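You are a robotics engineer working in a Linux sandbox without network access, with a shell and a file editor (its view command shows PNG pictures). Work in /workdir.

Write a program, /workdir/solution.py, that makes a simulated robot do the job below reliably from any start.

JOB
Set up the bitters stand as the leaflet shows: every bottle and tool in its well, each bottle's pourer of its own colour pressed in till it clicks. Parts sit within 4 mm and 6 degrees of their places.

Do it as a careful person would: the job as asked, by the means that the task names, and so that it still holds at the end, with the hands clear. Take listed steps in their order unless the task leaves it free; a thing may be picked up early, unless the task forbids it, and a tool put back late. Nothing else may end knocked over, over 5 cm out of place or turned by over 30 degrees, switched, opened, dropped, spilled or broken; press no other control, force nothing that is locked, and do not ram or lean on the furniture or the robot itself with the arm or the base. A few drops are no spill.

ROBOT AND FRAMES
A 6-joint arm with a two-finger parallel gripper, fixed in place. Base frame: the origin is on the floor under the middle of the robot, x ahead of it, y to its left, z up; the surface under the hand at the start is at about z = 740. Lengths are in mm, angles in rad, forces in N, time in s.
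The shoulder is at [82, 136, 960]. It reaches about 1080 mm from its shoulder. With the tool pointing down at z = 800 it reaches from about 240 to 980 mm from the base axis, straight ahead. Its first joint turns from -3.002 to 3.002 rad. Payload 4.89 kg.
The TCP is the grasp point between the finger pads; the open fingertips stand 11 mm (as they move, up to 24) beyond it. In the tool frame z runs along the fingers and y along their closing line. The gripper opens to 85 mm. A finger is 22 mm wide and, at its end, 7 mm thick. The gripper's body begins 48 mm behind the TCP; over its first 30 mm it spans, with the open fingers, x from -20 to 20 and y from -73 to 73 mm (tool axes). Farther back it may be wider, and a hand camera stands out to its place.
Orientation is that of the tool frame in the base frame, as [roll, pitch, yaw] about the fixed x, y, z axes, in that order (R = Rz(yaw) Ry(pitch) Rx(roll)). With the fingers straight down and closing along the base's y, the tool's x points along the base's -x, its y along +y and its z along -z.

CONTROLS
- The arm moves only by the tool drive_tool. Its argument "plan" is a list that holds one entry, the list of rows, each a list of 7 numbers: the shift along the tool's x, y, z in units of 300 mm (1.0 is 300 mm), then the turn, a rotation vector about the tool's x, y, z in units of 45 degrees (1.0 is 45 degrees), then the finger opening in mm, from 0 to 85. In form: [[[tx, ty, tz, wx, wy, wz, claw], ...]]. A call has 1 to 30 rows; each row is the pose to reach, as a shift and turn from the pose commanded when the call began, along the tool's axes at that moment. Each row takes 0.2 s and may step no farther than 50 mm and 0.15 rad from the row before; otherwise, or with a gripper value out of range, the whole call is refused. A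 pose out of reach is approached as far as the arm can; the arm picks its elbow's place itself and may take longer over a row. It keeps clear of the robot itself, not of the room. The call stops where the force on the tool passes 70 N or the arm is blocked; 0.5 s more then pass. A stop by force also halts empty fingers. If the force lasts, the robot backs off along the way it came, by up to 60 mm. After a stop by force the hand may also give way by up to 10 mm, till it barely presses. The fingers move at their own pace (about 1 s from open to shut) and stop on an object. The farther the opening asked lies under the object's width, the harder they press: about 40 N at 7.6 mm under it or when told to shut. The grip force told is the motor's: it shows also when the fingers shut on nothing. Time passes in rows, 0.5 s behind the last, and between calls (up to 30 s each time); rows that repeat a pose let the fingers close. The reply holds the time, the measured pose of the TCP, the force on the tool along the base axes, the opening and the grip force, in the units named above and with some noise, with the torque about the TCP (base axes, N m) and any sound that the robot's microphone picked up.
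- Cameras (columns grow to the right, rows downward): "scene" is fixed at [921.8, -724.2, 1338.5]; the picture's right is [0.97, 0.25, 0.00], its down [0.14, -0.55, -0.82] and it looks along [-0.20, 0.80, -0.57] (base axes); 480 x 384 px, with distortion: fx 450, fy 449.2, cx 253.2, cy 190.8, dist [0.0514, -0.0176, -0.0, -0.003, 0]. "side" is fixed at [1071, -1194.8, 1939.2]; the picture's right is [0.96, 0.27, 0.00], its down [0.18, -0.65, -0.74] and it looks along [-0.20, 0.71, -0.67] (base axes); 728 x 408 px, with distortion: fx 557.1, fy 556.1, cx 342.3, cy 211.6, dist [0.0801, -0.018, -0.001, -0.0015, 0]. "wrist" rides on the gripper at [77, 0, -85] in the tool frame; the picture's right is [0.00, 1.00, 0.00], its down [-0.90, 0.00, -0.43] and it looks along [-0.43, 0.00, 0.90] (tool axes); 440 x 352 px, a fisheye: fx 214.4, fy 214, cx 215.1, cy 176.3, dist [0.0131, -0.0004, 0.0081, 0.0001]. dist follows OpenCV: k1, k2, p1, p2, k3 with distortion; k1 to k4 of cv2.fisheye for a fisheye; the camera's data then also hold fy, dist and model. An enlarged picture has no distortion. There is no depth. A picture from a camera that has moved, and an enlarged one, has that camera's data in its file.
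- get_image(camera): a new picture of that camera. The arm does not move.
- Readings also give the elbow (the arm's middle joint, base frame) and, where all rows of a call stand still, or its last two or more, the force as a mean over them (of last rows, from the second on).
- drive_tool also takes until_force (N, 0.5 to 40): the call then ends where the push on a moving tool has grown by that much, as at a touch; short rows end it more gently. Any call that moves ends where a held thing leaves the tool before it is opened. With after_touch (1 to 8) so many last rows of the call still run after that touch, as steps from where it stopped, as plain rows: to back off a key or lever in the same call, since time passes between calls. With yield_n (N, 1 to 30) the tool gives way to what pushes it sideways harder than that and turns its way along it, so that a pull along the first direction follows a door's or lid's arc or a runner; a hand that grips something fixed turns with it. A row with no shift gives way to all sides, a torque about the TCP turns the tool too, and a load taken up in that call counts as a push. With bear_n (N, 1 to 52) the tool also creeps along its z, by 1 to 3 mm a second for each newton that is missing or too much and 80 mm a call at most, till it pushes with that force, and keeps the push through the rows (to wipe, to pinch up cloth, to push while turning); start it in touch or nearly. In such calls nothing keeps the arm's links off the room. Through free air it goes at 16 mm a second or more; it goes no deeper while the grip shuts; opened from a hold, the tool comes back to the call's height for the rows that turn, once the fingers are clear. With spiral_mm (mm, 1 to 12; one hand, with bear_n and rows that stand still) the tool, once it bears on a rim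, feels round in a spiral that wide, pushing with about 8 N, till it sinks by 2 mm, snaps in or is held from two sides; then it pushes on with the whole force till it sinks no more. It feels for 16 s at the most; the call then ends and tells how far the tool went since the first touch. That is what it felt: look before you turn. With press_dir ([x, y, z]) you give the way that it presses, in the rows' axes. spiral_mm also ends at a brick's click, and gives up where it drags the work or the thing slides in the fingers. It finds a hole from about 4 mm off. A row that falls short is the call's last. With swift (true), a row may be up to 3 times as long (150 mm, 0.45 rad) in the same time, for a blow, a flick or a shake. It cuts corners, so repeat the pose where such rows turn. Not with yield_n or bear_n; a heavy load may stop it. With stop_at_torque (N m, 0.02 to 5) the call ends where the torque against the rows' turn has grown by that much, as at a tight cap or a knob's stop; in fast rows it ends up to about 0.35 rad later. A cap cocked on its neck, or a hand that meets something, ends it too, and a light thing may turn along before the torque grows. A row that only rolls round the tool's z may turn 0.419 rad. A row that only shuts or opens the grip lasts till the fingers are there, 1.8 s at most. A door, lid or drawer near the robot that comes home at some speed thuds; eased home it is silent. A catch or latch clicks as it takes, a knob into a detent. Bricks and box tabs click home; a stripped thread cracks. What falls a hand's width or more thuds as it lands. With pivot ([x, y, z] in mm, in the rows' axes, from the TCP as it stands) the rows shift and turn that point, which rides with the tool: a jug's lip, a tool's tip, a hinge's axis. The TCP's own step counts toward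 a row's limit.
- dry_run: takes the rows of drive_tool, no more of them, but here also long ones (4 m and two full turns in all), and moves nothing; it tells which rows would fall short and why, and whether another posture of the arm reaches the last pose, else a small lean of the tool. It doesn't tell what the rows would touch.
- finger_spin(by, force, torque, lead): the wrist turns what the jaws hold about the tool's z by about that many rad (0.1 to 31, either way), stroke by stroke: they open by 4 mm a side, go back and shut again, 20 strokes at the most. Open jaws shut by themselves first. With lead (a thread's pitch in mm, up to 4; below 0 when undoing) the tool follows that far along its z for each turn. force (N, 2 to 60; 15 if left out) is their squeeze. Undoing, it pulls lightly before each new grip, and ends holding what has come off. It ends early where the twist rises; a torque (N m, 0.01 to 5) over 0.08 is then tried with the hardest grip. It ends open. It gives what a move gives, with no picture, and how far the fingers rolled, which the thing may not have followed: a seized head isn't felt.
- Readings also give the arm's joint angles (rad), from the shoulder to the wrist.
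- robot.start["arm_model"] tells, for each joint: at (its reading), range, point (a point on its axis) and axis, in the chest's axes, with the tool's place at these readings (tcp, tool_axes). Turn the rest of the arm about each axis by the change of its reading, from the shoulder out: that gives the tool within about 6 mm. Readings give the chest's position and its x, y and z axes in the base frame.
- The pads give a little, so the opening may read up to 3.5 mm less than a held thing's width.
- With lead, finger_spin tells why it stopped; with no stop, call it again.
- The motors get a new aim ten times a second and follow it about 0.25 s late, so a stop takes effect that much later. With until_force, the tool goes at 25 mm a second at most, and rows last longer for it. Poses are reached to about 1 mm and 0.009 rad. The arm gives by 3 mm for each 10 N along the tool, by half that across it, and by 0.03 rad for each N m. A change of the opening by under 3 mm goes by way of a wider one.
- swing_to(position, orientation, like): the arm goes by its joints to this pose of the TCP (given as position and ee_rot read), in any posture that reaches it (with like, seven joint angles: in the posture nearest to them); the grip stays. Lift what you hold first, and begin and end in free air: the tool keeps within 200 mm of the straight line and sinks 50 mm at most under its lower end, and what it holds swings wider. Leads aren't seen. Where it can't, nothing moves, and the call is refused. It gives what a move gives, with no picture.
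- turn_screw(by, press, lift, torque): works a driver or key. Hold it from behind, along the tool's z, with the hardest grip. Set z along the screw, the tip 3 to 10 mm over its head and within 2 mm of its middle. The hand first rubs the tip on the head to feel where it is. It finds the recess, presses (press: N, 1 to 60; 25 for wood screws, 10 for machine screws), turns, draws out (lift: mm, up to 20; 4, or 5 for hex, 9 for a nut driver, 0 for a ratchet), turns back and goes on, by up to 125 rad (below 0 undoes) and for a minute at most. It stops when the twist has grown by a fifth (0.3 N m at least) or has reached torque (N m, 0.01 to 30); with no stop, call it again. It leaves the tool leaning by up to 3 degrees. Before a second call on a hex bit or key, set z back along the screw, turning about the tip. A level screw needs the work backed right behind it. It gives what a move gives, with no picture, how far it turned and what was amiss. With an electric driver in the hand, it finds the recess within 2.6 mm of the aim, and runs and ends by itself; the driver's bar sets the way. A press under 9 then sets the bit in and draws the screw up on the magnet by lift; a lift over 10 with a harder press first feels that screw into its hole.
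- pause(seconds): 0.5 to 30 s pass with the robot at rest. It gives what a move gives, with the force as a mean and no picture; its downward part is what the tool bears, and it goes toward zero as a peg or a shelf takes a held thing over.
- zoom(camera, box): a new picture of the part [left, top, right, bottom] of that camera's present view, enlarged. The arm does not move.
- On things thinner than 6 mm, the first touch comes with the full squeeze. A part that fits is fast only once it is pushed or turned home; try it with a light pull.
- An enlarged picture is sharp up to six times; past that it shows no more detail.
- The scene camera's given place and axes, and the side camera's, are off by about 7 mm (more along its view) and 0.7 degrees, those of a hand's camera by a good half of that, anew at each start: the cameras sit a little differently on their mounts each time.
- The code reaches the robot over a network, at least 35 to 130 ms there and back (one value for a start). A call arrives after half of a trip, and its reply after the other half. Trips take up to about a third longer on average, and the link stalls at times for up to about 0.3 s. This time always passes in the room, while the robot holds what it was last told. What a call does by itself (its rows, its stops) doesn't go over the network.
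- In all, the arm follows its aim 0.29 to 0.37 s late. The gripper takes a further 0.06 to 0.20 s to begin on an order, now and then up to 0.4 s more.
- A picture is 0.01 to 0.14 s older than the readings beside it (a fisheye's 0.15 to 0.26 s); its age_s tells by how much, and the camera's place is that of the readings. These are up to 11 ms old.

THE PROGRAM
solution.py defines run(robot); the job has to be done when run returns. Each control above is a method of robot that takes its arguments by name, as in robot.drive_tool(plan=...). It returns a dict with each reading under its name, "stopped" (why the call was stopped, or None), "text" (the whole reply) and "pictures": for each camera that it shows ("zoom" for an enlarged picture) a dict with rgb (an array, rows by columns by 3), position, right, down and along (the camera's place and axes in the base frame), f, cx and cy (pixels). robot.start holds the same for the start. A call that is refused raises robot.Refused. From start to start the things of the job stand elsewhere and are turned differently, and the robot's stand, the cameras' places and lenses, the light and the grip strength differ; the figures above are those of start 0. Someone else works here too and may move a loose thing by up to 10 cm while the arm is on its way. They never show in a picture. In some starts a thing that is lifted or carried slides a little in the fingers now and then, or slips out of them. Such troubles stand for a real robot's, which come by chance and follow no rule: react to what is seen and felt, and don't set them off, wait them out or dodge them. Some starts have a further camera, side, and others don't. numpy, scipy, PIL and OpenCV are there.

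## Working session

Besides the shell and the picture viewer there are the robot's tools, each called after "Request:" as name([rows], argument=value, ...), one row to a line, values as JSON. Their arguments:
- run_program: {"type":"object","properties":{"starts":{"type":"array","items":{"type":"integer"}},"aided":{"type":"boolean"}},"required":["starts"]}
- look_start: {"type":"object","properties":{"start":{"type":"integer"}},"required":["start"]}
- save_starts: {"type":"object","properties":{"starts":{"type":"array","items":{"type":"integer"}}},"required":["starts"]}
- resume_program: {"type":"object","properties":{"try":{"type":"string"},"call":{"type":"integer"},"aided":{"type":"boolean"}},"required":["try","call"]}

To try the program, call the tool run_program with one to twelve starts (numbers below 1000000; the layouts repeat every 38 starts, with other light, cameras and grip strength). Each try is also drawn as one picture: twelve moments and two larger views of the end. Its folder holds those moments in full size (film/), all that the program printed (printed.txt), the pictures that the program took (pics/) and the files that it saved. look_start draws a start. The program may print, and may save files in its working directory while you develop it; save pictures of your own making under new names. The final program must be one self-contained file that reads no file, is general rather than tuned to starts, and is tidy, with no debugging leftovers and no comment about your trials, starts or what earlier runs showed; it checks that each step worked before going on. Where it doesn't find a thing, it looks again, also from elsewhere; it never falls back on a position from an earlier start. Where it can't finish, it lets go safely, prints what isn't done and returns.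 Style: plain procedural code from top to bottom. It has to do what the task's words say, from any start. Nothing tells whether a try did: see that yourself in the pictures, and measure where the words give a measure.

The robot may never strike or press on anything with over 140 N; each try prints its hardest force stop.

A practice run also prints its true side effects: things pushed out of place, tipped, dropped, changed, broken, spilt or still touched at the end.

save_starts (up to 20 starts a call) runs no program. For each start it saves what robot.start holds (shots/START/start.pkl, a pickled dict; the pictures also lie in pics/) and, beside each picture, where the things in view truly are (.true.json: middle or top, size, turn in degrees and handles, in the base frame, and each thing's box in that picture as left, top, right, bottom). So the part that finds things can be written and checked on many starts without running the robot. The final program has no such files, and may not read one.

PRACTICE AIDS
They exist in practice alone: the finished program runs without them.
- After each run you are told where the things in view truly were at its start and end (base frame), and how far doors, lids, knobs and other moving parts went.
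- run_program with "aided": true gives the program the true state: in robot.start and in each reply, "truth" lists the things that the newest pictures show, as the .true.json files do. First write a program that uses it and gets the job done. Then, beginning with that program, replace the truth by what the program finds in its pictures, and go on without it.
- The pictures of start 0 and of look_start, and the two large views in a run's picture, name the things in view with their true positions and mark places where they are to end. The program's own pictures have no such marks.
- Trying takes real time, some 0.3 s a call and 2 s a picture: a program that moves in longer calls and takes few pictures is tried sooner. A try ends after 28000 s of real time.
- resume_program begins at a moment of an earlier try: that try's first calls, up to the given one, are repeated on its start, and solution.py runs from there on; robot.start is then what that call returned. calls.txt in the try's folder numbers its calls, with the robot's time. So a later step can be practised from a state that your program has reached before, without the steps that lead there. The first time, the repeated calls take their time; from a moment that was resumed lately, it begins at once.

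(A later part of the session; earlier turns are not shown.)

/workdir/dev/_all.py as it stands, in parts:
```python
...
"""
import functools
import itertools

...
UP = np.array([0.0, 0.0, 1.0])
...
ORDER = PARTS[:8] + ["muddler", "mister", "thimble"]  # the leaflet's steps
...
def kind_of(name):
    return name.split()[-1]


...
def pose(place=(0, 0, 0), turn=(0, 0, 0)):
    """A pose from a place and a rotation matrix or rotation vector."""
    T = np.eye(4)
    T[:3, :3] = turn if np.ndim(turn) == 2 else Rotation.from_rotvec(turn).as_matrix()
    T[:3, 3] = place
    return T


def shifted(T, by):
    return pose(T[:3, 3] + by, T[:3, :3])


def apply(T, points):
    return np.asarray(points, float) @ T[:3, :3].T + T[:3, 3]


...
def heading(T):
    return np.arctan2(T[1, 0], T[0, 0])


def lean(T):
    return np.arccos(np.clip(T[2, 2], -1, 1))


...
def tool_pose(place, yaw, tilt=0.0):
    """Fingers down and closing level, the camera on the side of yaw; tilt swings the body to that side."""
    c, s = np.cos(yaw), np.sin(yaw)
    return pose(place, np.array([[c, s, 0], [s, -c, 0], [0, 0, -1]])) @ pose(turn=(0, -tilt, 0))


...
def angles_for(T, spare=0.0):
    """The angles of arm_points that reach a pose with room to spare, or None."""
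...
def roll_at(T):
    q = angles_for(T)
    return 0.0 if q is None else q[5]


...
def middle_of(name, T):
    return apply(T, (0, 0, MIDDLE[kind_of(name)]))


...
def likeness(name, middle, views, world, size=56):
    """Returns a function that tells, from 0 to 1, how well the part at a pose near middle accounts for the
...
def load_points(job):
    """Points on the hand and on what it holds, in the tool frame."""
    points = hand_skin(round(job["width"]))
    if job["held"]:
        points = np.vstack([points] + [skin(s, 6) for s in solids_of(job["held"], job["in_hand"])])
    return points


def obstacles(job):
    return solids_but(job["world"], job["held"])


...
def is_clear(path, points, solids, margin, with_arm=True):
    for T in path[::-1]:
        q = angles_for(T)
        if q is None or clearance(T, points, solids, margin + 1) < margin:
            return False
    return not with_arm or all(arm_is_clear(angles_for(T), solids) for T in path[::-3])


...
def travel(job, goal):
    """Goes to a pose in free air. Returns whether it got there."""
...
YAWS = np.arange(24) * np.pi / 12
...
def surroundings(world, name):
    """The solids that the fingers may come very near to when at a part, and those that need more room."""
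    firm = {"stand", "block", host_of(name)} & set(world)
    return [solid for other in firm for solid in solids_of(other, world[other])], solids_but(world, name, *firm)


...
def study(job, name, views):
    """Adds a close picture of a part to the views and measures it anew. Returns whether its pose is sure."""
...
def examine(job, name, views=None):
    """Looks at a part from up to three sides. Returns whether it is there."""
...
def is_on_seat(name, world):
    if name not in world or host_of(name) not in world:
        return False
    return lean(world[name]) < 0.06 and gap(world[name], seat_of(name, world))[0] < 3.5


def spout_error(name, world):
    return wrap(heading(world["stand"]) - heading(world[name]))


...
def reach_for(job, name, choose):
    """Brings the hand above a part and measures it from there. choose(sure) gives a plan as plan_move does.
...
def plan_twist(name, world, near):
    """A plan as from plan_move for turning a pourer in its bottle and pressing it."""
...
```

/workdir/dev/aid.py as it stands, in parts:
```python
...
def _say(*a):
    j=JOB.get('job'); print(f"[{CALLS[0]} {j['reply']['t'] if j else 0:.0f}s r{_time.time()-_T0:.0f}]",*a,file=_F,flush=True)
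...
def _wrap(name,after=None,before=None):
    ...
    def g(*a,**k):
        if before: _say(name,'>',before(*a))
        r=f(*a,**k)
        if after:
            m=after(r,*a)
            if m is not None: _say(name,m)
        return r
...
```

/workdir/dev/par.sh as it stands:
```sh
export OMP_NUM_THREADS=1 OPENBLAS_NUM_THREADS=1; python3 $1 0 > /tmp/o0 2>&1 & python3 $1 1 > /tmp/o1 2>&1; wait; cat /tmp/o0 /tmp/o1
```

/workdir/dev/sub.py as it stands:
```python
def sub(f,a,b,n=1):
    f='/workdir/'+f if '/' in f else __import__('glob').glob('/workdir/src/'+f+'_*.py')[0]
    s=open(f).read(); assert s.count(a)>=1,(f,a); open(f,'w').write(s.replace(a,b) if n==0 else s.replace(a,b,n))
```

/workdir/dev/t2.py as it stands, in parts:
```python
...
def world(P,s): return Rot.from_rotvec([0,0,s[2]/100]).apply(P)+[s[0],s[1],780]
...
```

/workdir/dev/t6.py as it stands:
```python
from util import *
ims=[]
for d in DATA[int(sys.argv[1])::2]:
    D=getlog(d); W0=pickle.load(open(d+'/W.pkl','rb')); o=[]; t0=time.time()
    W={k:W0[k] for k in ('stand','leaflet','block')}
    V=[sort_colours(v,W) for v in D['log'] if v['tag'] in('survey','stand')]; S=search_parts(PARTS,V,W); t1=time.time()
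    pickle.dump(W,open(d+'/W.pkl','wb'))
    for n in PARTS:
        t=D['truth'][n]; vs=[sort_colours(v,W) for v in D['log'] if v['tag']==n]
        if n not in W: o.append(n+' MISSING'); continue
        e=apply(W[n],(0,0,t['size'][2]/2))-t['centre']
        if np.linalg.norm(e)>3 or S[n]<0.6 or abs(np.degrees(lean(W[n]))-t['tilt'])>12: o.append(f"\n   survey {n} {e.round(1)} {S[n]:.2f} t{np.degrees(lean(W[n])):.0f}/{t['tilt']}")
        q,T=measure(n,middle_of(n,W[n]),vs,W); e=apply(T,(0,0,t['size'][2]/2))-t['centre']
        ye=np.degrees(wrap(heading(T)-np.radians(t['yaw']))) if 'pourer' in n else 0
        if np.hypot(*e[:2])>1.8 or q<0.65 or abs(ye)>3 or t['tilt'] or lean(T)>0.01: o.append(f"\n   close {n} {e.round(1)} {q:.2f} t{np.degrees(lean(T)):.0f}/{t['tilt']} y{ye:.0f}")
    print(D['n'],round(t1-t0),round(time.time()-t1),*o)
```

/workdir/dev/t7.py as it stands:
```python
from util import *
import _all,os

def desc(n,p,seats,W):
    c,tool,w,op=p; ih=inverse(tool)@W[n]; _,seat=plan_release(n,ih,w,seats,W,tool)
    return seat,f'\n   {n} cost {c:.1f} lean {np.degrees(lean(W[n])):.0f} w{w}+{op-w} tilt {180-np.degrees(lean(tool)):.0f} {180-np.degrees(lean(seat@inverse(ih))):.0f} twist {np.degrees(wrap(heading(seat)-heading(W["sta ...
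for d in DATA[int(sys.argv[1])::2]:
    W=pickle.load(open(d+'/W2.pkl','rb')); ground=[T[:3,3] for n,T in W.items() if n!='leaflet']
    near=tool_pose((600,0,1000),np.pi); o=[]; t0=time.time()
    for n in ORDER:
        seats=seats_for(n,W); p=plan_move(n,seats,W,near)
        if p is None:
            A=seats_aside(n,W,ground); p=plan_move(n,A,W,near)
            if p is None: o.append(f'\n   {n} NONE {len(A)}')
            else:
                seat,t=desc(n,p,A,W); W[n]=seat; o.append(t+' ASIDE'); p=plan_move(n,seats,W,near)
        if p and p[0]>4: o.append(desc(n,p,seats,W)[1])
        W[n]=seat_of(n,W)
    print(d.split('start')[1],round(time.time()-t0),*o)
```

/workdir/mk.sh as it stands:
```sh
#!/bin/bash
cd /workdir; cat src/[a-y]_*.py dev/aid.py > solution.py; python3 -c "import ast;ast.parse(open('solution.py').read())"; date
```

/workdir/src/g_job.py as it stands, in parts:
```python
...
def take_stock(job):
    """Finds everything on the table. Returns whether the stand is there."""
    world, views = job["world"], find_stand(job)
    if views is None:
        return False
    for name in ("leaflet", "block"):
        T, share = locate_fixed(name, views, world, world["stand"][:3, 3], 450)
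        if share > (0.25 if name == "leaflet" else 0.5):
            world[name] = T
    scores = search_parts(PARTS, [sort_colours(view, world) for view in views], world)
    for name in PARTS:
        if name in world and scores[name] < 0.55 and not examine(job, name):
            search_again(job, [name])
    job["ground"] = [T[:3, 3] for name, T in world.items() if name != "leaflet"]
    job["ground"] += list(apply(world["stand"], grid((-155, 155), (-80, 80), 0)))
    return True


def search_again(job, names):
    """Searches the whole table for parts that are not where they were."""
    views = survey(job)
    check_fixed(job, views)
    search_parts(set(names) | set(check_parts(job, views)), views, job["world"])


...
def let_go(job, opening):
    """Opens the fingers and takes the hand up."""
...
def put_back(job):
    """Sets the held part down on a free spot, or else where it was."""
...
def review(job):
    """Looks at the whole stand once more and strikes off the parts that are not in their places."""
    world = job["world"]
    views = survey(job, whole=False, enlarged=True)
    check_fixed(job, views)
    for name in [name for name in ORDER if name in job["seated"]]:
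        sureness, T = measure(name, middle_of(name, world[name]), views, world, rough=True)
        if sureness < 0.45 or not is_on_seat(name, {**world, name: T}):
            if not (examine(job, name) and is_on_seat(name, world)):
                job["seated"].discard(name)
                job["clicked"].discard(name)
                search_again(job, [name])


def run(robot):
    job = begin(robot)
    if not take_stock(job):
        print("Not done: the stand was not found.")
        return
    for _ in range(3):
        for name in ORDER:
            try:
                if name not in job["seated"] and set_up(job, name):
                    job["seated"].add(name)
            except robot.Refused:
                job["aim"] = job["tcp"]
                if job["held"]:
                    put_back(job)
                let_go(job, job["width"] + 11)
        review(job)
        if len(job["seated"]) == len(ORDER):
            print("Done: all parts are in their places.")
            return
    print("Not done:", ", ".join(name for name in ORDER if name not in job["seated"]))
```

View /workdir/v/a.png

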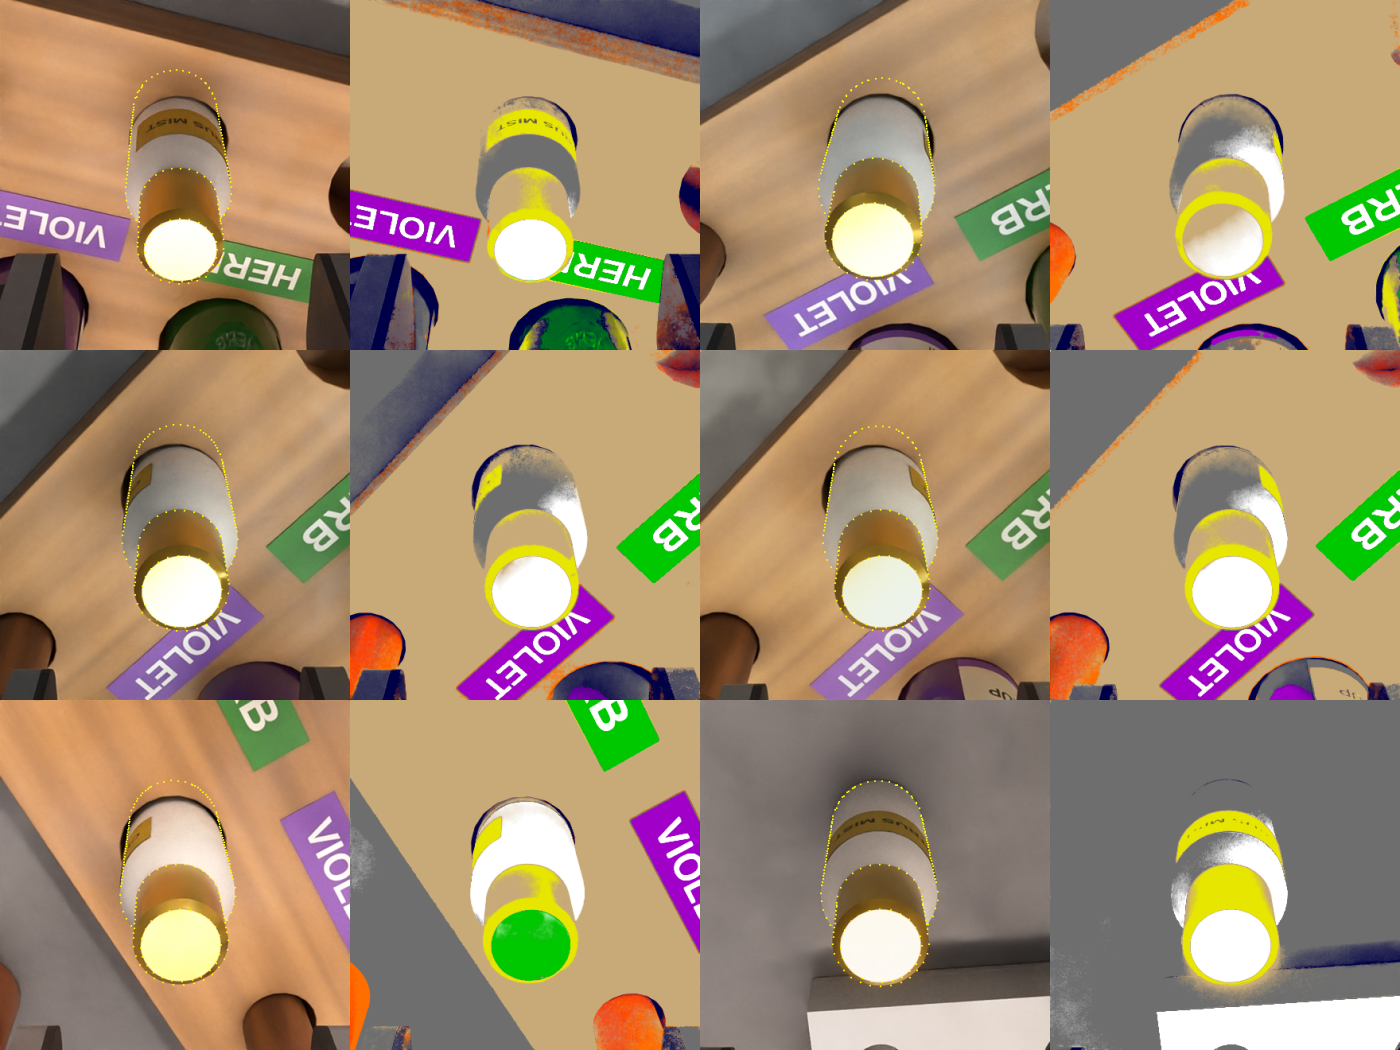

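```bash
cd /workdir/dev && python3 - <<'E'
from sub import sub
sub('c',"    hue -= 7 * burnt * (hue < 70)\n","    hue -= burnt * (hue < 120) * (7 + np.maximum(hue - 60, 0))  # where red is burnt out, things look too green\n")
sub('d',"""    likely = likeness(name, middle_of(name, upright), views, world)

    def colours(T):""","""    likely = likeness(name, middle_of(name, upright), views, world)
    ample = 0.7 if rough else {"bottle": 0.62, "mister": 0.38}.get(kind, 0.7)  # glass and gilt mirror other colours

    def colours(T):""")
sub('d',"colours(T) / 0.7), T","colours(T) / ample), T")
sub('f',"""    yaws = YAWS if lean(T) < 0.1 else np.arctan2(axis[1], axis[0]) + np.array([0, np.pi])
""","""    yaws = YAWS + heading(T) if lean(T) < 0.1 else np.arctan2(axis[1], axis[0]) + np.array([0, np.pi])
""")
sub('f',"""                if fits[k % 2]:
                    yield reluctance + tilt ** 2 + 0.3 * max(tilt, 0), tool, width
""","""                askew = abs(tool[:3, 1] @ T[:3, 0]) if width < 10 else 0  # a spout lies best flat between the pads
                if fits[k % 2]:
                    yield reluctance + tilt ** 2 + 0.3 * max(tilt, 0) + 12 * askew ** 2, tool, width
""")
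sub('e',"def begin(robot):",'''def overhead_views(job, target):
    """Clear tool poses with the hand camera straight above a point, the nearest in turn first."""
    points, solids, roll = load_points(job), obstacles(job), roll_at(job["tcp"])
    for far, tilt in itertools.product((150, 190), (0, -0.25, -0.5, 0.2)):
        options = [tool_pose(target + far * UP, yaw, tilt) @ pose(-job["eye"][:3, 3]) for yaw in YAWS]
        for T in sorted(options, key=lambda T: abs(roll_at(T) - roll)):
            if angles_for(T, 1) is not None and is_clear([T], points, solids, 20):
                yield T


def begin(robot):''')
sub('g','''    world, views = job["world"], []
    for attempt in range(2):
        sure = examine(job, name, views) if attempt else study(job, name, views)
        pointing = kind_of(name) != "pourer" or abs(spout_error(name, world)) < (0.06 if attempt else 0.04)
        if sure and is_on_seat(name, world) and pointing:
            return kind_of(name) != "pourer" or name in job["clicked"] or job["presses"].get(name, 0) > 1
    if not sure:
        world[name] = shifted(world[name], 4 * UP)
    return False
''','''    world, views, pourer = job["world"], [], kind_of(name) == "pourer"
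    if pourer:  # the spout's direction shows best from above, against its collar
        any(travel(job, T) for T in itertools.islice(overhead_views(job, apply(world[name], 45 * UP)), 6))
    if not (study(job, name, views) and is_on_seat(name, world) or examine(job, name, views)):
        world[name] = shifted(world[name], 4 * UP)
    pressed = name in job["clicked"] or job["presses"].get(name, 0) > 1
    return is_on_seat(name, world) and (not pourer or pressed and abs(spout_error(name, world)) < 0.055)
''')
sub('g','''def plan_twist(name, world, near):
    """A plan as from plan_move for turning a pourer in its bottle and pressing it."""
    (firm, loose), T = surroundings(world, name), world[name]
    error = spout_error(name, world)
''','''def plan_twist(name, error, world, near):
    """A plan as from plan_move for turning a pourer in its bottle and pressing it; the turn stands for the cost."""
    (firm, loose), T = surroundings(world, name), world[name]
''')
sub('g','''    world = job["world"]
    plan, _ = reach_for(job, name, lambda sure: plan_twist(name, world, job["tcp"]))
''','''    world = job["world"]
    error = spout_error(name, world)
    plan, _ = reach_for(job, name, lambda sure: plan_twist(name, error, world, job["tcp"]))
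''')
E
bash par.sh t7.py; bash par.sh t6.py
```

```text
0 9 
   purple pourer cost 7.6 lean 66 w30+18 tilt 17 49 twist 75 at [839.  82.]
3 7
7 31 
   purple pourer cost 4.2 lean 89 w12+18 tilt 9 9 twist 174 at [461. 156.] ASIDE 
   purple pourer cost 4.6 lean 90 w30+18 tilt 52 38 twist 0 at [665. -33.]
10 7
15 8
20 11
37 10 
   green pourer cost 6.3 lean 37 w30+18 tilt 9 46 twist 0 at [607.  89.]
2 57 
   green pourer cost 6.6 lean 90 w12+18 tilt 0 0 twist -49 at [633. -82.] ASIDE 
   green pourer cost 4.9 lean 90 w30+18 tilt 52 38 twist 0 at [784.  40.] 
   blue pourer cost 7.5 lean 0 w9+18 tilt 26 26 twist 0 at [894. -70.]
4 52 
   blue pourer cost 0.7 lean 88 w30+18 tilt 0 2 twist -56 at [533. 255.] ASIDE 
   blue pourer cost 4.8 lean 90 w30+18 tilt 52 38 twist 0 at [753.   2.]
8 6
13 36 
   green pourer cost 1.0 lean 85 w30+18 tilt 0 5 twist -41 at [583. 262.] ASIDE 
   green pourer cost 4.6 lean 90 w30+18 tilt 52 38 twist 0 at [678.  94.]
17 18 
   purple pourer cost 3.3 lean 89 w30+11 tilt 26 25 twist 134 at [563. 209.] ASIDE 
   purple pourer cost 4.6 lean 90 w30+18 tilt 34 56 twist 0 at [708. -15.] 
   blue pourer cost 11.3 lean 89 w9+18 tilt 52 37 twist 0 at [763. -71.]
23 40 
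   green pourer cost 0.9 lean 90 w30+18 tilt 9 8 twist -100 at [457. 120.] ASIDE 
   green pourer cost 6.0 lean 90 w30+18 tilt 52 38 twist 0 at [690. 159.]
0 19 16 
   close purple pourer [0.2 0.2 1.4] 0.73 t66/67 y-8
3 18 16 
   survey orange pourer [ 4.3 -3.2  2.4] 0.89 t0/36 
   close orange pourer [0.3 0.6 1.7] 0.87 t36/36 y-0 
   close muddler [0.9 1.7 0.5] 0.94 t0/0 y0
7 16 12 
   close purple pourer [0.2 1.4 1.7] 0.73 t88/90 y-8
10 20 8
15 20 12 
   close blue pourer [-0.1  1.2  1.1] 0.76 t66/67 y0
20 16 19
37 17 9 
   survey green pourer [ 3.3 -5.3  2.4] 0.89 t0/37 
   close green pourer [-0.3 -0.8  0.5] 0.91 t37/37 y-2
2 19 20 
   survey green pourer [0.8 1.7 2.5] 0.78 t74/90 
   close green pourer [ 0.6 -0.3  0.1] 0.79 t90/90 y-2
4 18 24 
   close orange bottle [1.7 1.8 0.5] 0.72 t0/0 y0 
   close green pourer [-0.2  0.8  0.6] 0.58 t0/0 y-1 
   close blue pourer [1.5 0.2 2.3] 0.61 t88/90 y0
8 19 25
13 20 25 
   close green pourer [0.1 1.2 1.1] 0.64 t86/85 y-0
17 16 15 
   close purple pourer [-0.4 -0.8  1.2] 0.87 t89/90 y-1 
   close blue pourer [-0.5 -0.6  0.6] 0.81 t90/90 y2
23 13 17 
   close green pourer [-0.5  0.7  2.2] 0.78 t90/90 y0 
   close muddler [-0.9  1.8  0.5] 0.98 t0/0 y0
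```

```bash
cd /workdir/dev && python3 - <<'E'
from sub import sub
s=open('/workdir/src/g_job.py').read()
s=s[:s.index('def run(robot):')]+'''def guarded(job, step, *arguments):
    """Runs a step. If it breaks off, as on a refused move, puts down what is held and takes the hand clear."""
    try:
        return step(job, *arguments)
    except Exception as trouble:
        print("A step broke off:", trouble)
    job["aim"] = job["tcp"]
    with contextlib.suppress(job["robot"].Refused):
        if job["held"]:
            put_back(job)
        let_go(job, job["width"] + 11)
    return False


def run(robot):
    job = begin(robot)
    if not any(guarded(job, take_stock) for _ in range(2)):
        print("Not done: the stand was not found, so nothing has been set up.")
        return
    for _ in range(3):
        for name in ORDER:
            if name not in job["seated"] and guarded(job, set_up, name):
                job["seated"].add(name)
        if guarded(job, review):
            print("Done: all parts are in their places.")
            return
    print("Not done:", ", ".join(name for name in ORDER if name not in job["seated"]) or "the last check")
'''
open('/workdir/src/g_job.py','w').write(s)
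sub('g','''    """Looks at the whole stand once more and strikes off the parts that are not in their places."""''','''    """Looks at the whole stand once more and strikes off what is not in its place. Returns whether all is."""''')
sub('g','''                search_again(job, [name])


def guarded''','''                search_again(job, [name])
    return len(job["seated"]) == len(ORDER)


def guarded''')
sub('a','import functools\n','import contextlib\nimport functools\n')
sub('dev/aid.py',"        r=f(*a,**k)\n        if after:","        try: r=f(*a,**k)\n        except Exception:\n            if name in('set_up','review'): _say(_tb.format_exc())\n            raise\n        if after:")
E
cd .. && cat mk.sh && ./mk.sh && python3 -c "import solution" && rm -f trace.txt; du -sh runs; df -h /workdir | tail -1
```

```text
#!/bin/bash
cd /workdir; cat src/[a-y]_*.py dev/aid.py > solution.py; python3 -c "import ast;ast.parse(open('solution.py').read())"; date
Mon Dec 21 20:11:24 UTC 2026
1.4G	runs
/dev/vda        252G  3.0G   79G   4% /
```

Request:
run_program(starts=[39,81,122,163,202,242,281,320,360,399,438,477], aided=true)

```text
start 39: the program ran to its end; ended at 716 s after 390 calls; force stops 0; side effects: none; picture: runs/014_start39/film.png
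truly, at the start (base frame, mm): bitters stand middle [717.0, 127.0, 760.0], turned -47.0 degrees; small orange bottle middle [473.0, 172.0, 802.0], turned 157.0 degrees; small green bottle middle [489.0, 290.0, 802.0], turned -26.0 degrees; small purple bottle middle [622.0, 351.0, 802.0], turned -62.0 degrees; small blue bottle middle [510.0, 94.0, 802.0], turned -46.0 degrees; thimble measure middle [596.0, 25.0, 778.0], turned 64.0 degrees; citrus mister middle [707.0, -94.0, 791.0], turned -31.0 degrees; wooden muddler middle [811.0, -136.0, 808.0], turned 124.0 degrees; orange pourer middle [801.0, -73.0, 773.0], turned 34.0 degrees; green pourer middle [847.0, -182.0, 773.0], turned 104.0 degrees; purple pourer middle [676.0, -38.0, 773.0], turned 107.0 degrees; blue pourer middle [877.0, -120.0, 773.0], turned -132.0 degrees; bitters leaflet middle [902.0, 236.0, 873.0], turned -46.0 degrees
truly, at the end (base frame, mm): bitters stand middle [717.0, 127.0, 760.0], turned -47.0 degrees; small orange bottle middle [665.0, 238.0, 810.0], turned 159.0 degrees; small green bottle middle [719.0, 180.0, 810.0], turned -28.0 degrees; small purple bottle middle [771.0, 125.0, 810.0], turned -77.0 degrees; small blue bottle middle [825.0, 66.0, 810.0], turned -48.0 degrees; thimble measure middle [631.0, 154.0, 786.0], turned 77.0 degrees; citrus mister middle [683.0, 96.0, 799.0], turned 10.0 degrees; wooden muddler middle [736.0, 39.0, 816.0], turned 137.0 degrees; orange pourer middle [665.0, 238.0, 889.0], turned -47.0 degrees; green pourer middle [719.0, 180.0, 889.0], turned -47.0 degrees; purple pourer middle [771.0, 125.0, 889.0], turned -47.0 degrees; blue pourer middle [825.0, 66.0, 889.0], turned -47.0 degrees; bitters leaflet middle [902.0, 236.0, 873.0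], turned -46.0 degrees; pourer block middle [919.0, -35.0, 753.0], turned -45.0 degrees
Done: all parts are in their places.
calls 390 pictures 120 real 1842

start 81: the program ran to its end; ended at 569 s after 322 calls; force stops 0; side effects: none; picture: runs/014_start81/film.png
truly, at the start (base frame, mm): bitters stand middle [726.0, 126.0, 760.0], turned -47.0 degrees; small orange bottle middle [798.0, 375.0, 802.0], turned 109.0 degrees; small green bottle middle [516.0, 283.0, 802.0], turned -1.0 degrees; small purple bottle middle [462.0, 180.0, 802.0], turned -78.0 degrees; small blue bottle middle [648.0, -17.0, 802.0], turned -135.0 degrees; thimble measure middle [723.0, -89.0, 778.0], turned 91.0 degrees; citrus mister middle [797.0, -138.0, 791.0], turned 168.0 degrees; wooden muddler middle [890.0, -209.0, 808.0], turned 109.0 degrees; orange pourer middle [831.0, -45.0, 773.0], turned 122.0 degrees; green pourer middle [896.0, 17.0, 773.0], turned 54.0 degrees; purple pourer middle [854.0, -165.0, 773.0], turned -33.0 degrees; blue pourer middle [849.0, -267.0, 773.0], turned 180.0 degrees
truly, at the end (base frame, mm): bitters stand middle [726.0, 126.0, 760.0], turned -47.0 degrees; small orange bottle middle [675.0, 238.0, 810.0], turned 111.0 degrees; small green bottle middle [728.0, 180.0, 810.0], turned -3.0 degrees; small purple bottle middle [781.0, 123.0, 810.0], turned -81.0 degrees; small blue bottle middle [834.0, 65.0, 810.0], turned -118.0 degrees; thimble measure middle [640.0, 153.0, 786.0], turned 89.0 degrees; citrus mister middle [693.0, 95.0, 799.0], turned -179.0 degrees; wooden muddler middle [746.0, 37.0, 816.0], turned 107.0 degrees; orange pourer middle [675.0, 238.0, 889.0], turned -48.0 degrees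; green pourer middle [728.0, 180.0, 889.0], turned -47.0 degrees; purple pourer middle [781.0, 123.0, 889.0], turned -47.0 degrees; blue pourer middle [834.0, 65.0, 889.0], turned -48.0 degrees; bitters leaflet middle [990.0, 161.0, 873.0], turned -45.0 degrees; pourer block middle [955.0, -71.0, 753.0], turned -45.0 degrees
Done: all parts are in their places.
calls 322 pictures 99 real 1654

start 122: the program ran to its end; ended at 650 s after 352 calls; force stops 0; side effects: none; picture: runs/014_start122/film.png
truly, at the start (base frame, mm): bitters stand middle [714.0, 57.0, 760.0], turned -45.0 degrees; small orange bottle middle [497.0, 59.0, 802.0], turned -173.0 degrees; small green bottle middle [435.0, 124.0, 802.0], turned 108.0 degrees; small purple bottle middle [735.0, 317.0, 802.0], turned -56.0 degrees; small blue bottle middle [580.0, 228.0, 802.0], turned 13.0 degrees; thimble measure middle [798.0, -135.0, 778.0], turned 139.0 degrees; citrus mister middle [875.0, -242.0, 791.0], turned -63.0 degrees; wooden muddler middle [783.0, -275.0, 808.0], turned 124.0 degrees; orange pourer middle [636.0, -103.0, 773.0], turned -122.0 degrees; green pourer middle [919.0, -57.0, 782.0], turned -45.0 degrees; purple pourer middle [743.0, -184.0, 773.0], turned -95.0 degrees; blue pourer middle [1040.0, -102.0, 773.0], turned -73.0 degrees
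truly, at the end (base frame, mm): bitters stand middle [714.0, 57.0, 760.0], turned -45.0 degrees; small orange bottle middle [659.0, 167.0, 810.0], turned -163.0 degrees; small green bottle middle [715.0, 111.0, 810.0], turned 105.0 degrees; small purple bottle middle [769.0, 54.0, 810.0], turned -71.0 degrees; small blue bottle middle [823.0, 0.0, 810.0], turned -7.0 degrees; thimble measure middle [628.0, 79.0, 786.0], turned 154.0 degrees; citrus mister middle [682.0, 25.0, 799.0], turned -48.0 degrees; wooden muddler middle [738.0, -29.0, 816.0], turned 139.0 degrees; orange pourer middle [659.0, 167.0, 889.0], turned -45.0 degrees; green pourer middle [715.0, 111.0, 889.0], turned -45.0 degrees; purple pourer middle [769.0, 54.0, 889.0], turned -47.0 degrees; blue pourer middle [823.0, 0.0, 889.0], turned -43.0 degrees; bitters leaflet middle [925.0, 140.0, 873.0], turned -45.0 degrees; pourer block middle [919.0, -106.0, 753.0], turned -45.0 degrees; syrup pump unit middle [1054.0, 388.0, 794.0], turned -135.0 degrees
Done: all parts are in their places.
calls 352 pictures 108 real 1723

start 163: the program ran to its end; ended at 545 s after 298 calls; force stops 0; side effects: none; picture: runs/014_start163/film.png
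truly, at the start (base frame, mm): bitters stand middle [626.0, 16.0, 760.0], turned -45.0 degrees; small orange bottle middle [468.0, -49.0, 802.0], turned 45.0 degrees; small green bottle middle [478.0, 339.0, 802.0], turned -157.0 degrees; small purple bottle middle [519.0, 209.0, 802.0], turned 128.0 degrees; small blue bottle middle [344.0, 88.0, 802.0], turned 72.0 degrees; thimble measure middle [654.0, -182.0, 778.0], turned 132.0 degrees; citrus mister middle [737.0, -315.0, 791.0], turned 119.0 degrees; wooden muddler middle [696.0, -253.0, 808.0], turned 117.0 degrees; orange pourer middle [511.0, -82.0, 773.0], turned -133.0 degrees; green pourer middle [879.0, -202.0, 773.0], turned 145.0 degrees; purple pourer middle [782.0, -256.0, 773.0], turned -64.0 degrees; blue pourer middle [589.0, -208.0, 773.0], turned -101.0 degrees
truly, at the end (base frame, mm): bitters stand middle [626.0, 16.0, 760.0], turned -45.0 degrees; small orange bottle middle [570.0, 126.0, 810.0], turned 75.0 degrees; small green bottle middle [626.0, 72.0, 810.0], turned 174.0 degrees; small purple bottle middle [681.0, 14.0, 810.0], turned 113.0 degrees; small blue bottle middle [737.0, -40.0, 810.0], turned 58.0 degrees; thimble measure middle [540.0, 39.0, 786.0], turned 131.0 degrees; citrus mister middle [594.0, -15.0, 799.0], turned 134.0 degrees; wooden muddler middle [650.0, -71.0, 816.0], turned 117.0 degrees; orange pourer middle [570.0, 126.0, 889.0], turned -46.0 degrees; green pourer middle [626.0, 72.0, 889.0], turned -44.0 degrees; purple pourer middle [681.0, 14.0, 889.0], turned -45.0 degrees; blue pourer middle [737.0, -40.0, 889.0], turned -45.0 degrees; bitters leaflet middle [841.0, 86.0, 873.0], turned -44.0 degrees; pourer block middle [813.0, -141.0, 753.0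], turned -45.0 degrees
Done: all parts are in their places.
calls 298 pictures 95 real 1529

start 202: the program ran to its end; ended at 547 s after 311 calls; force stops 0; side effects: none; picture: runs/014_start202/film.png
truly, at the start (base frame, mm): bitters stand middle [734.0, 123.0, 760.0], turned -44.0 degrees; small orange bottle middle [622.0, 21.0, 802.0], turned 160.0 degrees; small green bottle middle [527.0, 215.0, 802.0], turned -117.0 degrees; small purple bottle middle [505.0, 123.0, 802.0], turned -103.0 degrees; small blue bottle middle [410.0, 255.0, 802.0], turned -174.0 degrees; thimble measure middle [821.0, -81.0, 778.0], turned 142.0 degrees; citrus mister middle [703.0, -19.0, 791.0], turned 7.0 degrees; wooden muddler middle [884.0, -132.0, 808.0], turned 123.0 degrees; orange pourer middle [775.0, -148.0, 773.0], turned -12.0 degrees; green pourer middle [669.0, -101.0, 773.0], turned 92.0 degrees; purple pourer middle [570.0, 81.0, 773.0], turned 134.0 degrees; blue pourer middle [983.0, -99.0, 773.0], turned -74.0 degrees
truly, at the end (base frame, mm): bitters stand middle [734.0, 123.0, 760.0], turned -44.0 degrees; small orange bottle middle [678.0, 233.0, 810.0], turned 176.0 degrees; small green bottle middle [732.0, 176.0, 810.0], turned -116.0 degrees; small purple bottle middle [788.0, 124.0, 810.0], turned -102.0 degrees; small blue bottle middle [845.0, 69.0, 810.0], turned 157.0 degrees; thimble measure middle [647.0, 145.0, 786.0], turned 173.0 degrees; citrus mister middle [702.0, 91.0, 799.0], turned 8.0 degrees; wooden muddler middle [758.0, 37.0, 816.0], turned 138.0 degrees; orange pourer middle [678.0, 233.0, 889.0], turned -43.0 degrees; green pourer middle [732.0, 176.0, 889.0], turned -45.0 degrees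; purple pourer middle [788.0, 124.0, 889.0], turned -44.0 degrees; blue pourer middle [845.0, 69.0, 889.0], turned -45.0 degrees; bitters leaflet middle [950.0, 194.0, 873.0], turned -45.0 degrees; pourer block middle [919.0, -35.0, 753.0], turned -45.0 degrees
Done: all parts are in their places.
calls 311 pictures 96 real 1574

start 242: the program ran to its end; ended at 641 s after 350 calls; force stops 0; side effects: none; picture: runs/014_start242/film.png
truly, at the start (base frame, mm): bitters stand middle [617.0, 15.0, 760.0], turned -42.0 degrees; small orange bottle middle [477.0, 189.0, 802.0], turned 88.0 degrees; small green bottle middle [384.0, 253.0, 802.0], turned 82.0 degrees; small purple bottle middle [385.0, 39.0, 802.0], turned 153.0 degrees; small blue bottle middle [539.0, 308.0, 802.0], turned 79.0 degrees; thimble measure middle [744.0, -234.0, 778.0], turned -104.0 degrees; citrus mister middle [509.0, -122.0, 791.0], turned -107.0 degrees; wooden muddler middle [661.0, -254.0, 808.0], turned 140.0 degrees; orange pourer middle [775.0, -153.0, 782.0], turned -42.0 degrees; green pourer middle [711.0, -299.0, 773.0], turned -20.0 degrees; purple pourer middle [577.0, -141.0, 773.0], turned 179.0 degrees; blue pourer middle [873.0, -148.0, 782.0], turned -42.0 degrees
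truly, at the end (base frame, mm): bitters stand middle [617.0, 15.0, 760.0], turned -42.0 degrees; small orange bottle middle [557.0, 124.0, 810.0], turned 76.0 degrees; small green bottle middle [614.0, 70.0, 810.0], turned 84.0 degrees; small purple bottle middle [672.0, 16.0, 810.0], turned 156.0 degrees; small blue bottle middle [729.0, -34.0, 810.0], turned 66.0 degrees; thimble measure middle [529.0, 35.0, 786.0], turned -87.0 degrees; citrus mister middle [588.0, -19.0, 799.0], turned -89.0 degrees; wooden muddler middle [645.0, -72.0, 816.0], turned 165.0 degrees; orange pourer middle [557.0, 124.0, 889.0], turned -42.0 degrees; green pourer middle [614.0, 70.0, 889.0], turned -41.0 degrees; purple pourer middle [672.0, 16.0, 889.0], turned -43.0 degrees; blue pourer middle [729.0, -34.0, 889.0], turned -43.0 degrees; bitters leaflet middle [844.0, 87.0, 873.0], turned -45.0 degrees; pourer block middle [824.0, -151.0, 753.0], turned -42.0 degrees
Done: all parts are in their places.
calls 350 pictures 114 real 1753

start 281: the program ran to its end; ended at 654 s after 339 calls; force stops 0; side effects: none; picture: runs/014_start281/film.png
truly, at the start (base frame, mm): bitters stand middle [531.0, 87.0, 760.0], turned -48.0 degrees; small orange bottle middle [277.0, 167.0, 802.0], turned -116.0 degrees; small green bottle middle [479.0, 406.0, 802.0], turned -112.0 degrees; small purple bottle middle [460.0, -32.0, 802.0], turned 136.0 degrees; small blue bottle middle [452.0, 312.0, 802.0], turned -23.0 degrees; thimble measure middle [689.0, -275.0, 778.0], turned 124.0 degrees; citrus mister middle [764.0, -229.0, 791.0], turned -78.0 degrees; wooden muddler middle [632.0, -144.0, 808.0], turned 96.0 degrees; orange pourer middle [554.0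, -165.0, 773.0], turned -112.0 degrees; green pourer middle [697.0, -193.0, 773.0], turned 96.0 degrees; purple pourer middle [613.0, -250.0, 773.0], turned 68.0 degrees; blue pourer middle [702.0, -28.0, 759.0], turned 82.0 degrees; pourer block middle [779.0, -94.0, 753.0], turned -46.0 degrees
truly, at the end (base frame, mm): bitters stand middle [531.0, 87.0, 760.0], turned -48.0 degrees; small orange bottle middle [480.0, 199.0, 810.0], turned -119.0 degrees; small green bottle middle [532.0, 142.0, 810.0], turned -130.0 degrees; small purple bottle middle [585.0, 83.0, 810.0], turned 148.0 degrees; small blue bottle middle [637.0, 27.0, 810.0], turned -41.0 degrees; thimble measure middle [444.0, 115.0, 786.0], turned 151.0 degrees; citrus mister middle [498.0, 57.0, 799.0], turned -46.0 degrees; wooden muddler middle [551.0, -1.0, 816.0], turned 108.0 degrees; orange pourer middle [480.0, 199.0, 889.0], turned -48.0 degrees; green pourer middle [532.0, 142.0, 889.0], turned -45.0 degrees; purple pourer middle [585.0, 83.0, 889.0], turned -49.0 degrees; blue pourer middle [637.0, 27.0, 889.0], turned -50.0 degrees; bitters leaflet middle [817.0, 115.0, 873.0], turned -45.0 degrees; pourer block middle [779.0, -94.0, 753.0], turned -46.0 degrees
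Done: all parts are in their places.
calls 339 pictures 102 real 1657

start 320: the program ran to its end; ended at 586 s after 320 calls; force stops 0; side effects: none; picture: runs/014_start320/film.png
truly, at the start (base frame, mm): bitters stand middle [750.0, 21.0, 760.0], turned -45.0 degrees; small orange bottle middle [660.0, -142.0, 802.0], turned -130.0 degrees; small green bottle middle [524.0, 227.0, 802.0], turned -93.0 degrees; small purple bottle middle [673.0, 270.0, 802.0], turned 45.0 degrees; small blue bottle middle [519.0, 119.0, 802.0], turned -105.0 degrees; thimble measure middle [724.0, -188.0, 778.0], turned -101.0 degrees; citrus mister middle [618.0, -77.0, 791.0], turned -178.0 degrees; wooden muddler middle [853.0, -222.0, 808.0], turned 135.0 degrees; orange pourer middle [940.0, -269.0, 773.0], turned 101.0 degrees; green pourer middle [860.0, -154.0, 773.0], turned 41.0 degrees; purple pourer middle [817.0, -281.0, 773.0], turned 150.0 degrees; blue pourer middle [790.0, -215.0, 773.0], turned -134.0 degrees
truly, at the end (base frame, mm): bitters stand middle [750.0, 21.0, 760.0], turned -45.0 degrees; small orange bottle middle [694.0, 130.0, 810.0], turned -97.0 degrees; small green bottle middle [748.0, 75.0, 810.0], turned -119.0 degrees; small purple bottle middle [804.0, 20.0, 810.0], turned 30.0 degrees; small blue bottle middle [861.0, -34.0, 810.0], turned -120.0 degrees; thimble measure middle [663.0, 45.0, 786.0], turned -86.0 degrees; citrus mister middle [716.0, -10.0, 799.0], turned -133.0 degrees; wooden muddler middle [774.0, -65.0, 816.0], turned 150.0 degrees; orange pourer middle [694.0, 130.0, 889.0], turned -46.0 degrees; green pourer middle [748.0, 75.0, 889.0], turned -44.0 degrees; purple pourer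 middle [804.0, 20.0, 889.0], turned -46.0 degrees; blue pourer middle [861.0, -34.0, 889.0], turned -44.0 degrees; pourer block middle [955.0, -141.0, 753.0], turned -45.0 degrees; bitters leaflet middle [980.0, 84.0, 873.0], turned -45.0 degrees
Done: all parts are in their places.
calls 320 pictures 99 real 1660

start 360: the program ran to its end; ended at 637 s after 370 calls; force stops 0; side effects: none; picture: runs/014_start360/film.png
truly, at the start (base frame, mm): bitters stand middle [679.0, -50.0, 760.0], turned -45.0 degrees; small orange bottle middle [452.0, 128.0, 802.0], turned -148.0 degrees; small green bottle middle [654.0, 213.0, 802.0], turned -97.0 degrees; small purple bottle middle [673.0, 130.0, 802.0], turned 45.0 degrees; small blue bottle middle [539.0, -100.0, 802.0], turned -45.0 degrees; thimble measure middle [555.0, -186.0, 778.0], turned 89.0 degrees; citrus mister middle [857.0, -335.0, 791.0], turned 56.0 degrees; wooden muddler middle [705.0, -277.0, 808.0], turned 112.0 degrees; orange pourer middle [634.0, -173.0, 773.0], turned 55.0 degrees; green pourer middle [788.0, -321.0, 773.0], turned 167.0 degrees; purple pourer middle [618.0, -238.0, 773.0], turned 35.0 degrees; blue pourer middle [763.0, -229.0, 773.0], turned 65.0 degrees; pourer block middle [884.0, -212.0, 753.0], turned -45.0 degrees
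truly, at the end (base frame, mm): bitters stand middle [679.0, -50.0, 760.0], turned -45.0 degrees; small orange bottle middle [623.0, 59.0, 810.0], turned -148.0 degrees; small green bottle middle [679.0, 4.0, 810.0], turned -108.0 degrees; small purple bottle middle [735.0, -50.0, 810.0], turned 26.0 degrees; small blue bottle middle [788.0, -104.0, 810.0], turned -30.0 degrees; thimble measure middle [592.0, -26.0, 786.0], turned 104.0 degrees; citrus mister middle [646.0, -82.0, 799.0], turned 86.0 degrees; wooden muddler middle [703.0, -136.0, 816.0], turned 127.0 degrees; orange pourer middle [623.0, 59.0, 889.0], turned -43.0 degrees; green pourer middle [679.0, 4.0, 889.0], turned -46.0 degrees; purple pourer middle [735.0, -50.0, 889.0], turned -45.0 degrees; blue pourer middle [788.0, -104.0, 889.0], turned -44.0 degrees; bitters leaflet middle [915.0, 17.0, 873.0], turned -45.0 degrees; pourer block middle [884.0, -212.0, 753.0], turned -45.0 degrees
Done: all parts are in their places.
calls 370 pictures 105 real 1677

start 399: the program ran to its end; ended at 535 s after 301 calls; force stops 0; side effects: none; picture: runs/014_start399/film.png
truly, at the start (base frame, mm): bitters stand middle [679.0, 21.0, 760.0], turned -45.0 degrees; small orange bottle middle [415.0, 68.0, 802.0], turned -150.0 degrees; small green bottle middle [612.0, 292.0, 802.0], turned -102.0 degrees; small purple bottle middle [519.0, -32.0, 802.0], turned 167.0 degrees; small blue bottle middle [539.0, 246.0, 802.0], turned -1.0 degrees; thimble measure middle [688.0, -161.0, 778.0], turned 7.0 degrees; citrus mister middle [791.0, -177.0, 791.0], turned 126.0 degrees; wooden muddler middle [871.0, -254.0, 808.0], turned 135.0 degrees; orange pourer middle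 [678.0, -246.0, 773.0], turned -174.0 degrees; green pourer middle [759.0, -326.0, 773.0], turned 114.0 degrees; purple pourer middle [898.0, -201.0, 782.0], turned -46.0 degrees; blue pourer middle [569.0, -89.0, 773.0], turned -171.0 degrees
truly, at the end (base frame, mm): bitters stand middle [679.0, 21.0, 760.0], turned -45.0 degrees; small orange bottle middle [622.0, 132.0, 810.0], turned -135.0 degrees; small green bottle middle [677.0, 76.0, 810.0], turned -120.0 degrees; small purple bottle middle [733.0, 21.0, 810.0], turned -178.0 degrees; small blue bottle middle [787.0, -35.0, 810.0], turned -34.0 degrees; thimble measure middle [592.0, 45.0, 786.0], turned 25.0 degrees; citrus mister middle [647.0, -10.0, 799.0], turned 141.0 degrees; wooden muddler middle [702.0, -66.0, 816.0], turned 150.0 degrees; orange pourer middle [622.0, 132.0, 889.0], turned -47.0 degrees; green pourer middle [677.0, 76.0, 889.0], turned -45.0 degrees; purple pourer middle [733.0, 21.0, 889.0], turned -44.0 degrees; blue pourer middle [787.0, -35.0, 889.0], turned -44.0 degrees; pourer block middle [898.0, -151.0, 753.0], turned -46.0 degrees; bitters leaflet middle [913.0, 94.0, 873.0], turned -45.0 degrees
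Done: all parts are in their places.
calls 301 pictures 96 real 1565

start 438: the program ran to its end; ended at 545 s after 313 calls; force stops 0; side effects: none; picture: runs/014_start438/film.png
truly, at the start (base frame, mm): bitters stand middle [758.0, 86.0, 760.0], turned -46.0 degrees; small orange bottle middle [585.0, 25.0, 802.0], turned 48.0 degrees; small green bottle middle [461.0, 149.0, 802.0], turned -145.0 degrees; small purple bottle middle [758.0, 325.0, 802.0], turned -64.0 degrees; small blue bottle middle [554.0, 296.0, 802.0], turned -85.0 degrees; thimble measure middle [908.0, -185.0, 778.0], turned 28.0 degrees; citrus mister middle [697.0, -51.0, 791.0], turned -102.0 degrees; wooden muddler middle [751.0, -170.0, 808.0], turned 124.0 degrees; orange pourer middle [905.0, -71.0, 782.0], turned -45.0 degrees; green pourer middle [640.0, -24.0, 773.0], turned -19.0 degrees; purple pourer middle [841.0, -131.0, 773.0], turned 149.0 degrees; blue pourer middle [808.0, -210.0, 773.0], turned 148.0 degrees; yellow coupling middle [853.0, 516.0, 749.0], turned 136.0 degrees
truly, at the end (base frame, mm): bitters stand middle [758.0, 86.0, 760.0], turned -46.0 degrees; small orange bottle middle [704.0, 198.0, 810.0], turned 62.0 degrees; small green bottle middle [759.0, 140.0, 810.0], turned -145.0 degrees; small purple bottle middle [813.0, 85.0, 810.0], turned -80.0 degrees; small blue bottle middle [867.0, 30.0, 810.0], turned -101.0 degrees; thimble measure middle [670.0, 112.0, 786.0], turned 42.0 degrees; citrus mister middle [724.0, 55.0, 799.0], turned -87.0 degrees; wooden muddler middle [779.0, -1.0, 816.0], turned 139.0 degrees; orange pourer middle [704.0, 198.0, 889.0], turned -45.0 degrees; green pourer middle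 [759.0, 140.0, 889.0], turned -46.0 degrees; purple pourer middle [813.0, 85.0, 889.0], turned -47.0 degrees; blue pourer middle [867.0, 30.0, 889.0], turned -46.0 degrees; bitters leaflet middle [993.0, 140.0, 873.0], turned -45.0 degrees; pourer block middle [955.0, -71.0, 753.0], turned -45.0 degrees
Done: all parts are in their places.
calls 313 pictures 96 real 1563

start 477: the program ran to its end; ended at 711 s after 369 calls; force stops 0; side effects: none; picture: runs/014_start477/film.png
truly, at the start (base frame, mm): bitters stand middle [635.0, 9.0, 760.0], turned -45.0 degrees; small orange bottle middle [472.0, 142.0, 802.0], turned -46.0 degrees; small green bottle middle [439.0, -35.0, 802.0], turned 24.0 degrees; small purple bottle middle [537.0, -108.0, 802.0], turned -121.0 degrees; small blue bottle middle [361.0, 64.0, 802.0], turned 176.0 degrees; thimble measure middle [788.0, -338.0, 778.0], turned -116.0 degrees; citrus mister middle [753.0, -157.0, 791.0], turned 113.0 degrees; wooden muddler middle [769.0, -262.0, 808.0], turned 166.0 degrees; orange pourer middle [602.0, -146.0, 773.0], turned 168.0 degrees; green pourer middle [661.0, -248.0, 773.0], turned -44.0 degrees; purple pourer middle [585.0, -214.0, 773.0], turned -87.0 degrees; blue pourer middle [908.0, -196.0, 782.0], turned -45.0 degrees; bitters leaflet middle [891.0, 52.0, 873.0], turned -45.0 degrees; pourer block middle [859.0, -196.0, 753.0], turned -45.0 degrees
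truly, at the end (base frame, mm): bitters stand middle [635.0, 9.0, 760.0], turned -45.0 degrees; small orange bottle middle [579.0, 117.0, 810.0], turned -46.0 degrees; small green bottle middle [633.0, 62.0, 810.0], turned 40.0 degrees; small purple bottle middle [690.0, 7.0, 810.0], turned -77.0 degrees; small blue bottle middle [745.0, -47.0, 810.0], turned 177.0 degrees; thimble measure middle [548.0, 32.0, 786.0], turned -87.0 degrees; citrus mister middle [603.0, -22.0, 799.0], turned 170.0 degrees; wooden muddler middle [657.0, -79.0, 816.0], turned -180.0 degrees; orange pourer middle [579.0, 117.0, 889.0], turned -45.0 degrees; green pourer middle [633.0, 62.0, 889.0], turned -47.0 degrees; purple pourer middle [690.0, 7.0, 889.0], turned -45.0 degrees; blue pourer middle [745.0, -47.0, 889.0], turned -46.0 degrees; bitters leaflet middle [891.0, 52.0, 873.0], turned -45.0 degrees; pourer block middle [859.0, -196.0, 753.0], turned -45.0 degrees
Done: all parts are in their places.
calls 369 pictures 123 real 1979
```

```bash
cd /workdir; python3 odd.py '014*' | cut -c1-150; ls v | head -50
```

```text
== 014_start122
 0.66 purpleB [740.9 318.4 740. ] yaw -0 err [5.9 1.4 0.5]
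[59] ~ stopped in row 6: the held thing left the tool; the commande [] [433.4 124.2 924.5] [-0.4, -0.4, 0.4] w 0.0
[59] carry NONE
[62] search_again > ['greenB']
[238] measure 1v 0.66 purpleP [765.6 53.6 855. ] yaw -63 err [-3.4 -0.4 -0.5] yaw -47.0
== 014_start163
== 014_start202
[200] measure 1v 0.50 purpleP [787. 121.1 855. ] yaw -24 err [-1. -2.9 -0.5] yaw -44.0
== 014_start242
[226] ~ stopped in row 6: the held thing left the tool; the commande [] [661.8 -252.7 921.9] [-0.4, 0.1, -0.9] w 0.0
[226] carry NONE
[229] search_again > ['muddler']
[255] ~ stopped in row 9: the held thing left the tool; the commande [] [659.4 -158.3 930.4] [-0.7, -0.9, 0.0] w 0.0
[255] travel FAILED
[255] carry NONE
[258] search_again > ['muddler']
== 014_start281
[226] grip > blueP cost 3.7 w30 open 48 tilt 17
[234] fit_held 1v 0.90 blueP [731.4 -35.4 895.7] lean 68.9 yaw 82 err [-0. -0.2 0.7] tilt 69 yaw 81.0 change [0.5 -0.4 -3.1]
[246] measure 1v 0.57 blueP [634.5 25. 855. ] yaw -67 err [-2.5 -2. -0.5] yaw -50.0
== 014_start320
[157] fit_held 1v 0.85 greenP [858.5 -151.4 884.7] lean 0.4 yaw 41 err [-0.6 1.4 0.2] yaw 55.0 change [-0.6 1.8 0.2]
[159] fit_held 1v 0.87 greenP [747.7 76.2 895.9] lean 1.3 yaw -44 err [-0. 0.9 0.3] yaw -31.0 change [-0.4 -0.1 0.3]
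[169] confirm_seated greenP False
[169] twist_and_press > greenP
== 014_start360
 0.37 greenB [644.3 290.1 770.5] lean 71.0 yaw -147 err [-1. 18.6 -11.1]
[174] fit_held 1v 0.92 greenP [676.8 5.6 897.8] lean 0.2 yaw -45 err [-0.1 -0.5 0.3] yaw -54.0 change [-0.6 0. -0.1]
[186] confirm_seated greenP False
[186] twist_and_press > greenP
== 014_start39
[75] ~ stopped in row 6: the held thing left the tool; the commande [] [622.7 351. 923. ] [0.0, 0.4, -0.5] w 0.0
[75] carry NONE
[78] search_again > ['purpleB']
[171] confirm_seated orangeP False
[171] twist_and_press > orangeP
[250] measure 1v 0.54 purpleP [770.3 122. 855. ] yaw -64 err [-0.7 -3. -0.5] yaw -47.0
[279] measure 1v 0.61 blueP [822.8 64.2 855. ] yaw -65 err [-2.2 -1.8 -0.5] yaw -47.0
[315] ~ stopped in row 8: the held thing left the tool; the commande [] [705.7 -94.8 920.3] [-0.4, 0.1, -1.0] w 0.0
[315] carry NONE
[318] search_again > ['mister']
== 014_start399
== 014_start438
[18] locate_fixed leaflet [1085.7 504.1 740. ] yaw 46 err [92.7 364.1 -0.5] 0.31
== 014_start477
[173] ~ stopped in row 11: the held thing left the tool; the command [] [654.9 -96.9 934.7] [0.3, -0.1, -0.3] w 0.0
[173] travel FAILED
[173] carry NONE
[176] search_again > ['purpleP']
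[187] check_parts ['purpleP']
[194] measure 1v 0.82 purpleP [605.2 -141.4 750. ] lean 88.8 yaw -141 err [-1.4 -0. -4.3] tilt 90 yaw -142.0
[202] grip > purpleP cost 8.7 w30 open 48 tilt 26
[221] confirm_seated purpleP False
[221] twist_and_press > purpleP
[298] ~ stopped in row 9: the held thing left the tool; the commande [] [753.5 -156.3 923.1] [-0.2, 0.0, 0.2] w 0.0
[298] carry NONE
[301] search_again > ['mister']
== 014_start81
[209] confirm_seated blueP False
[209] twist_and_press > blueP
a.png
a0.png
a1.png
b.png
```

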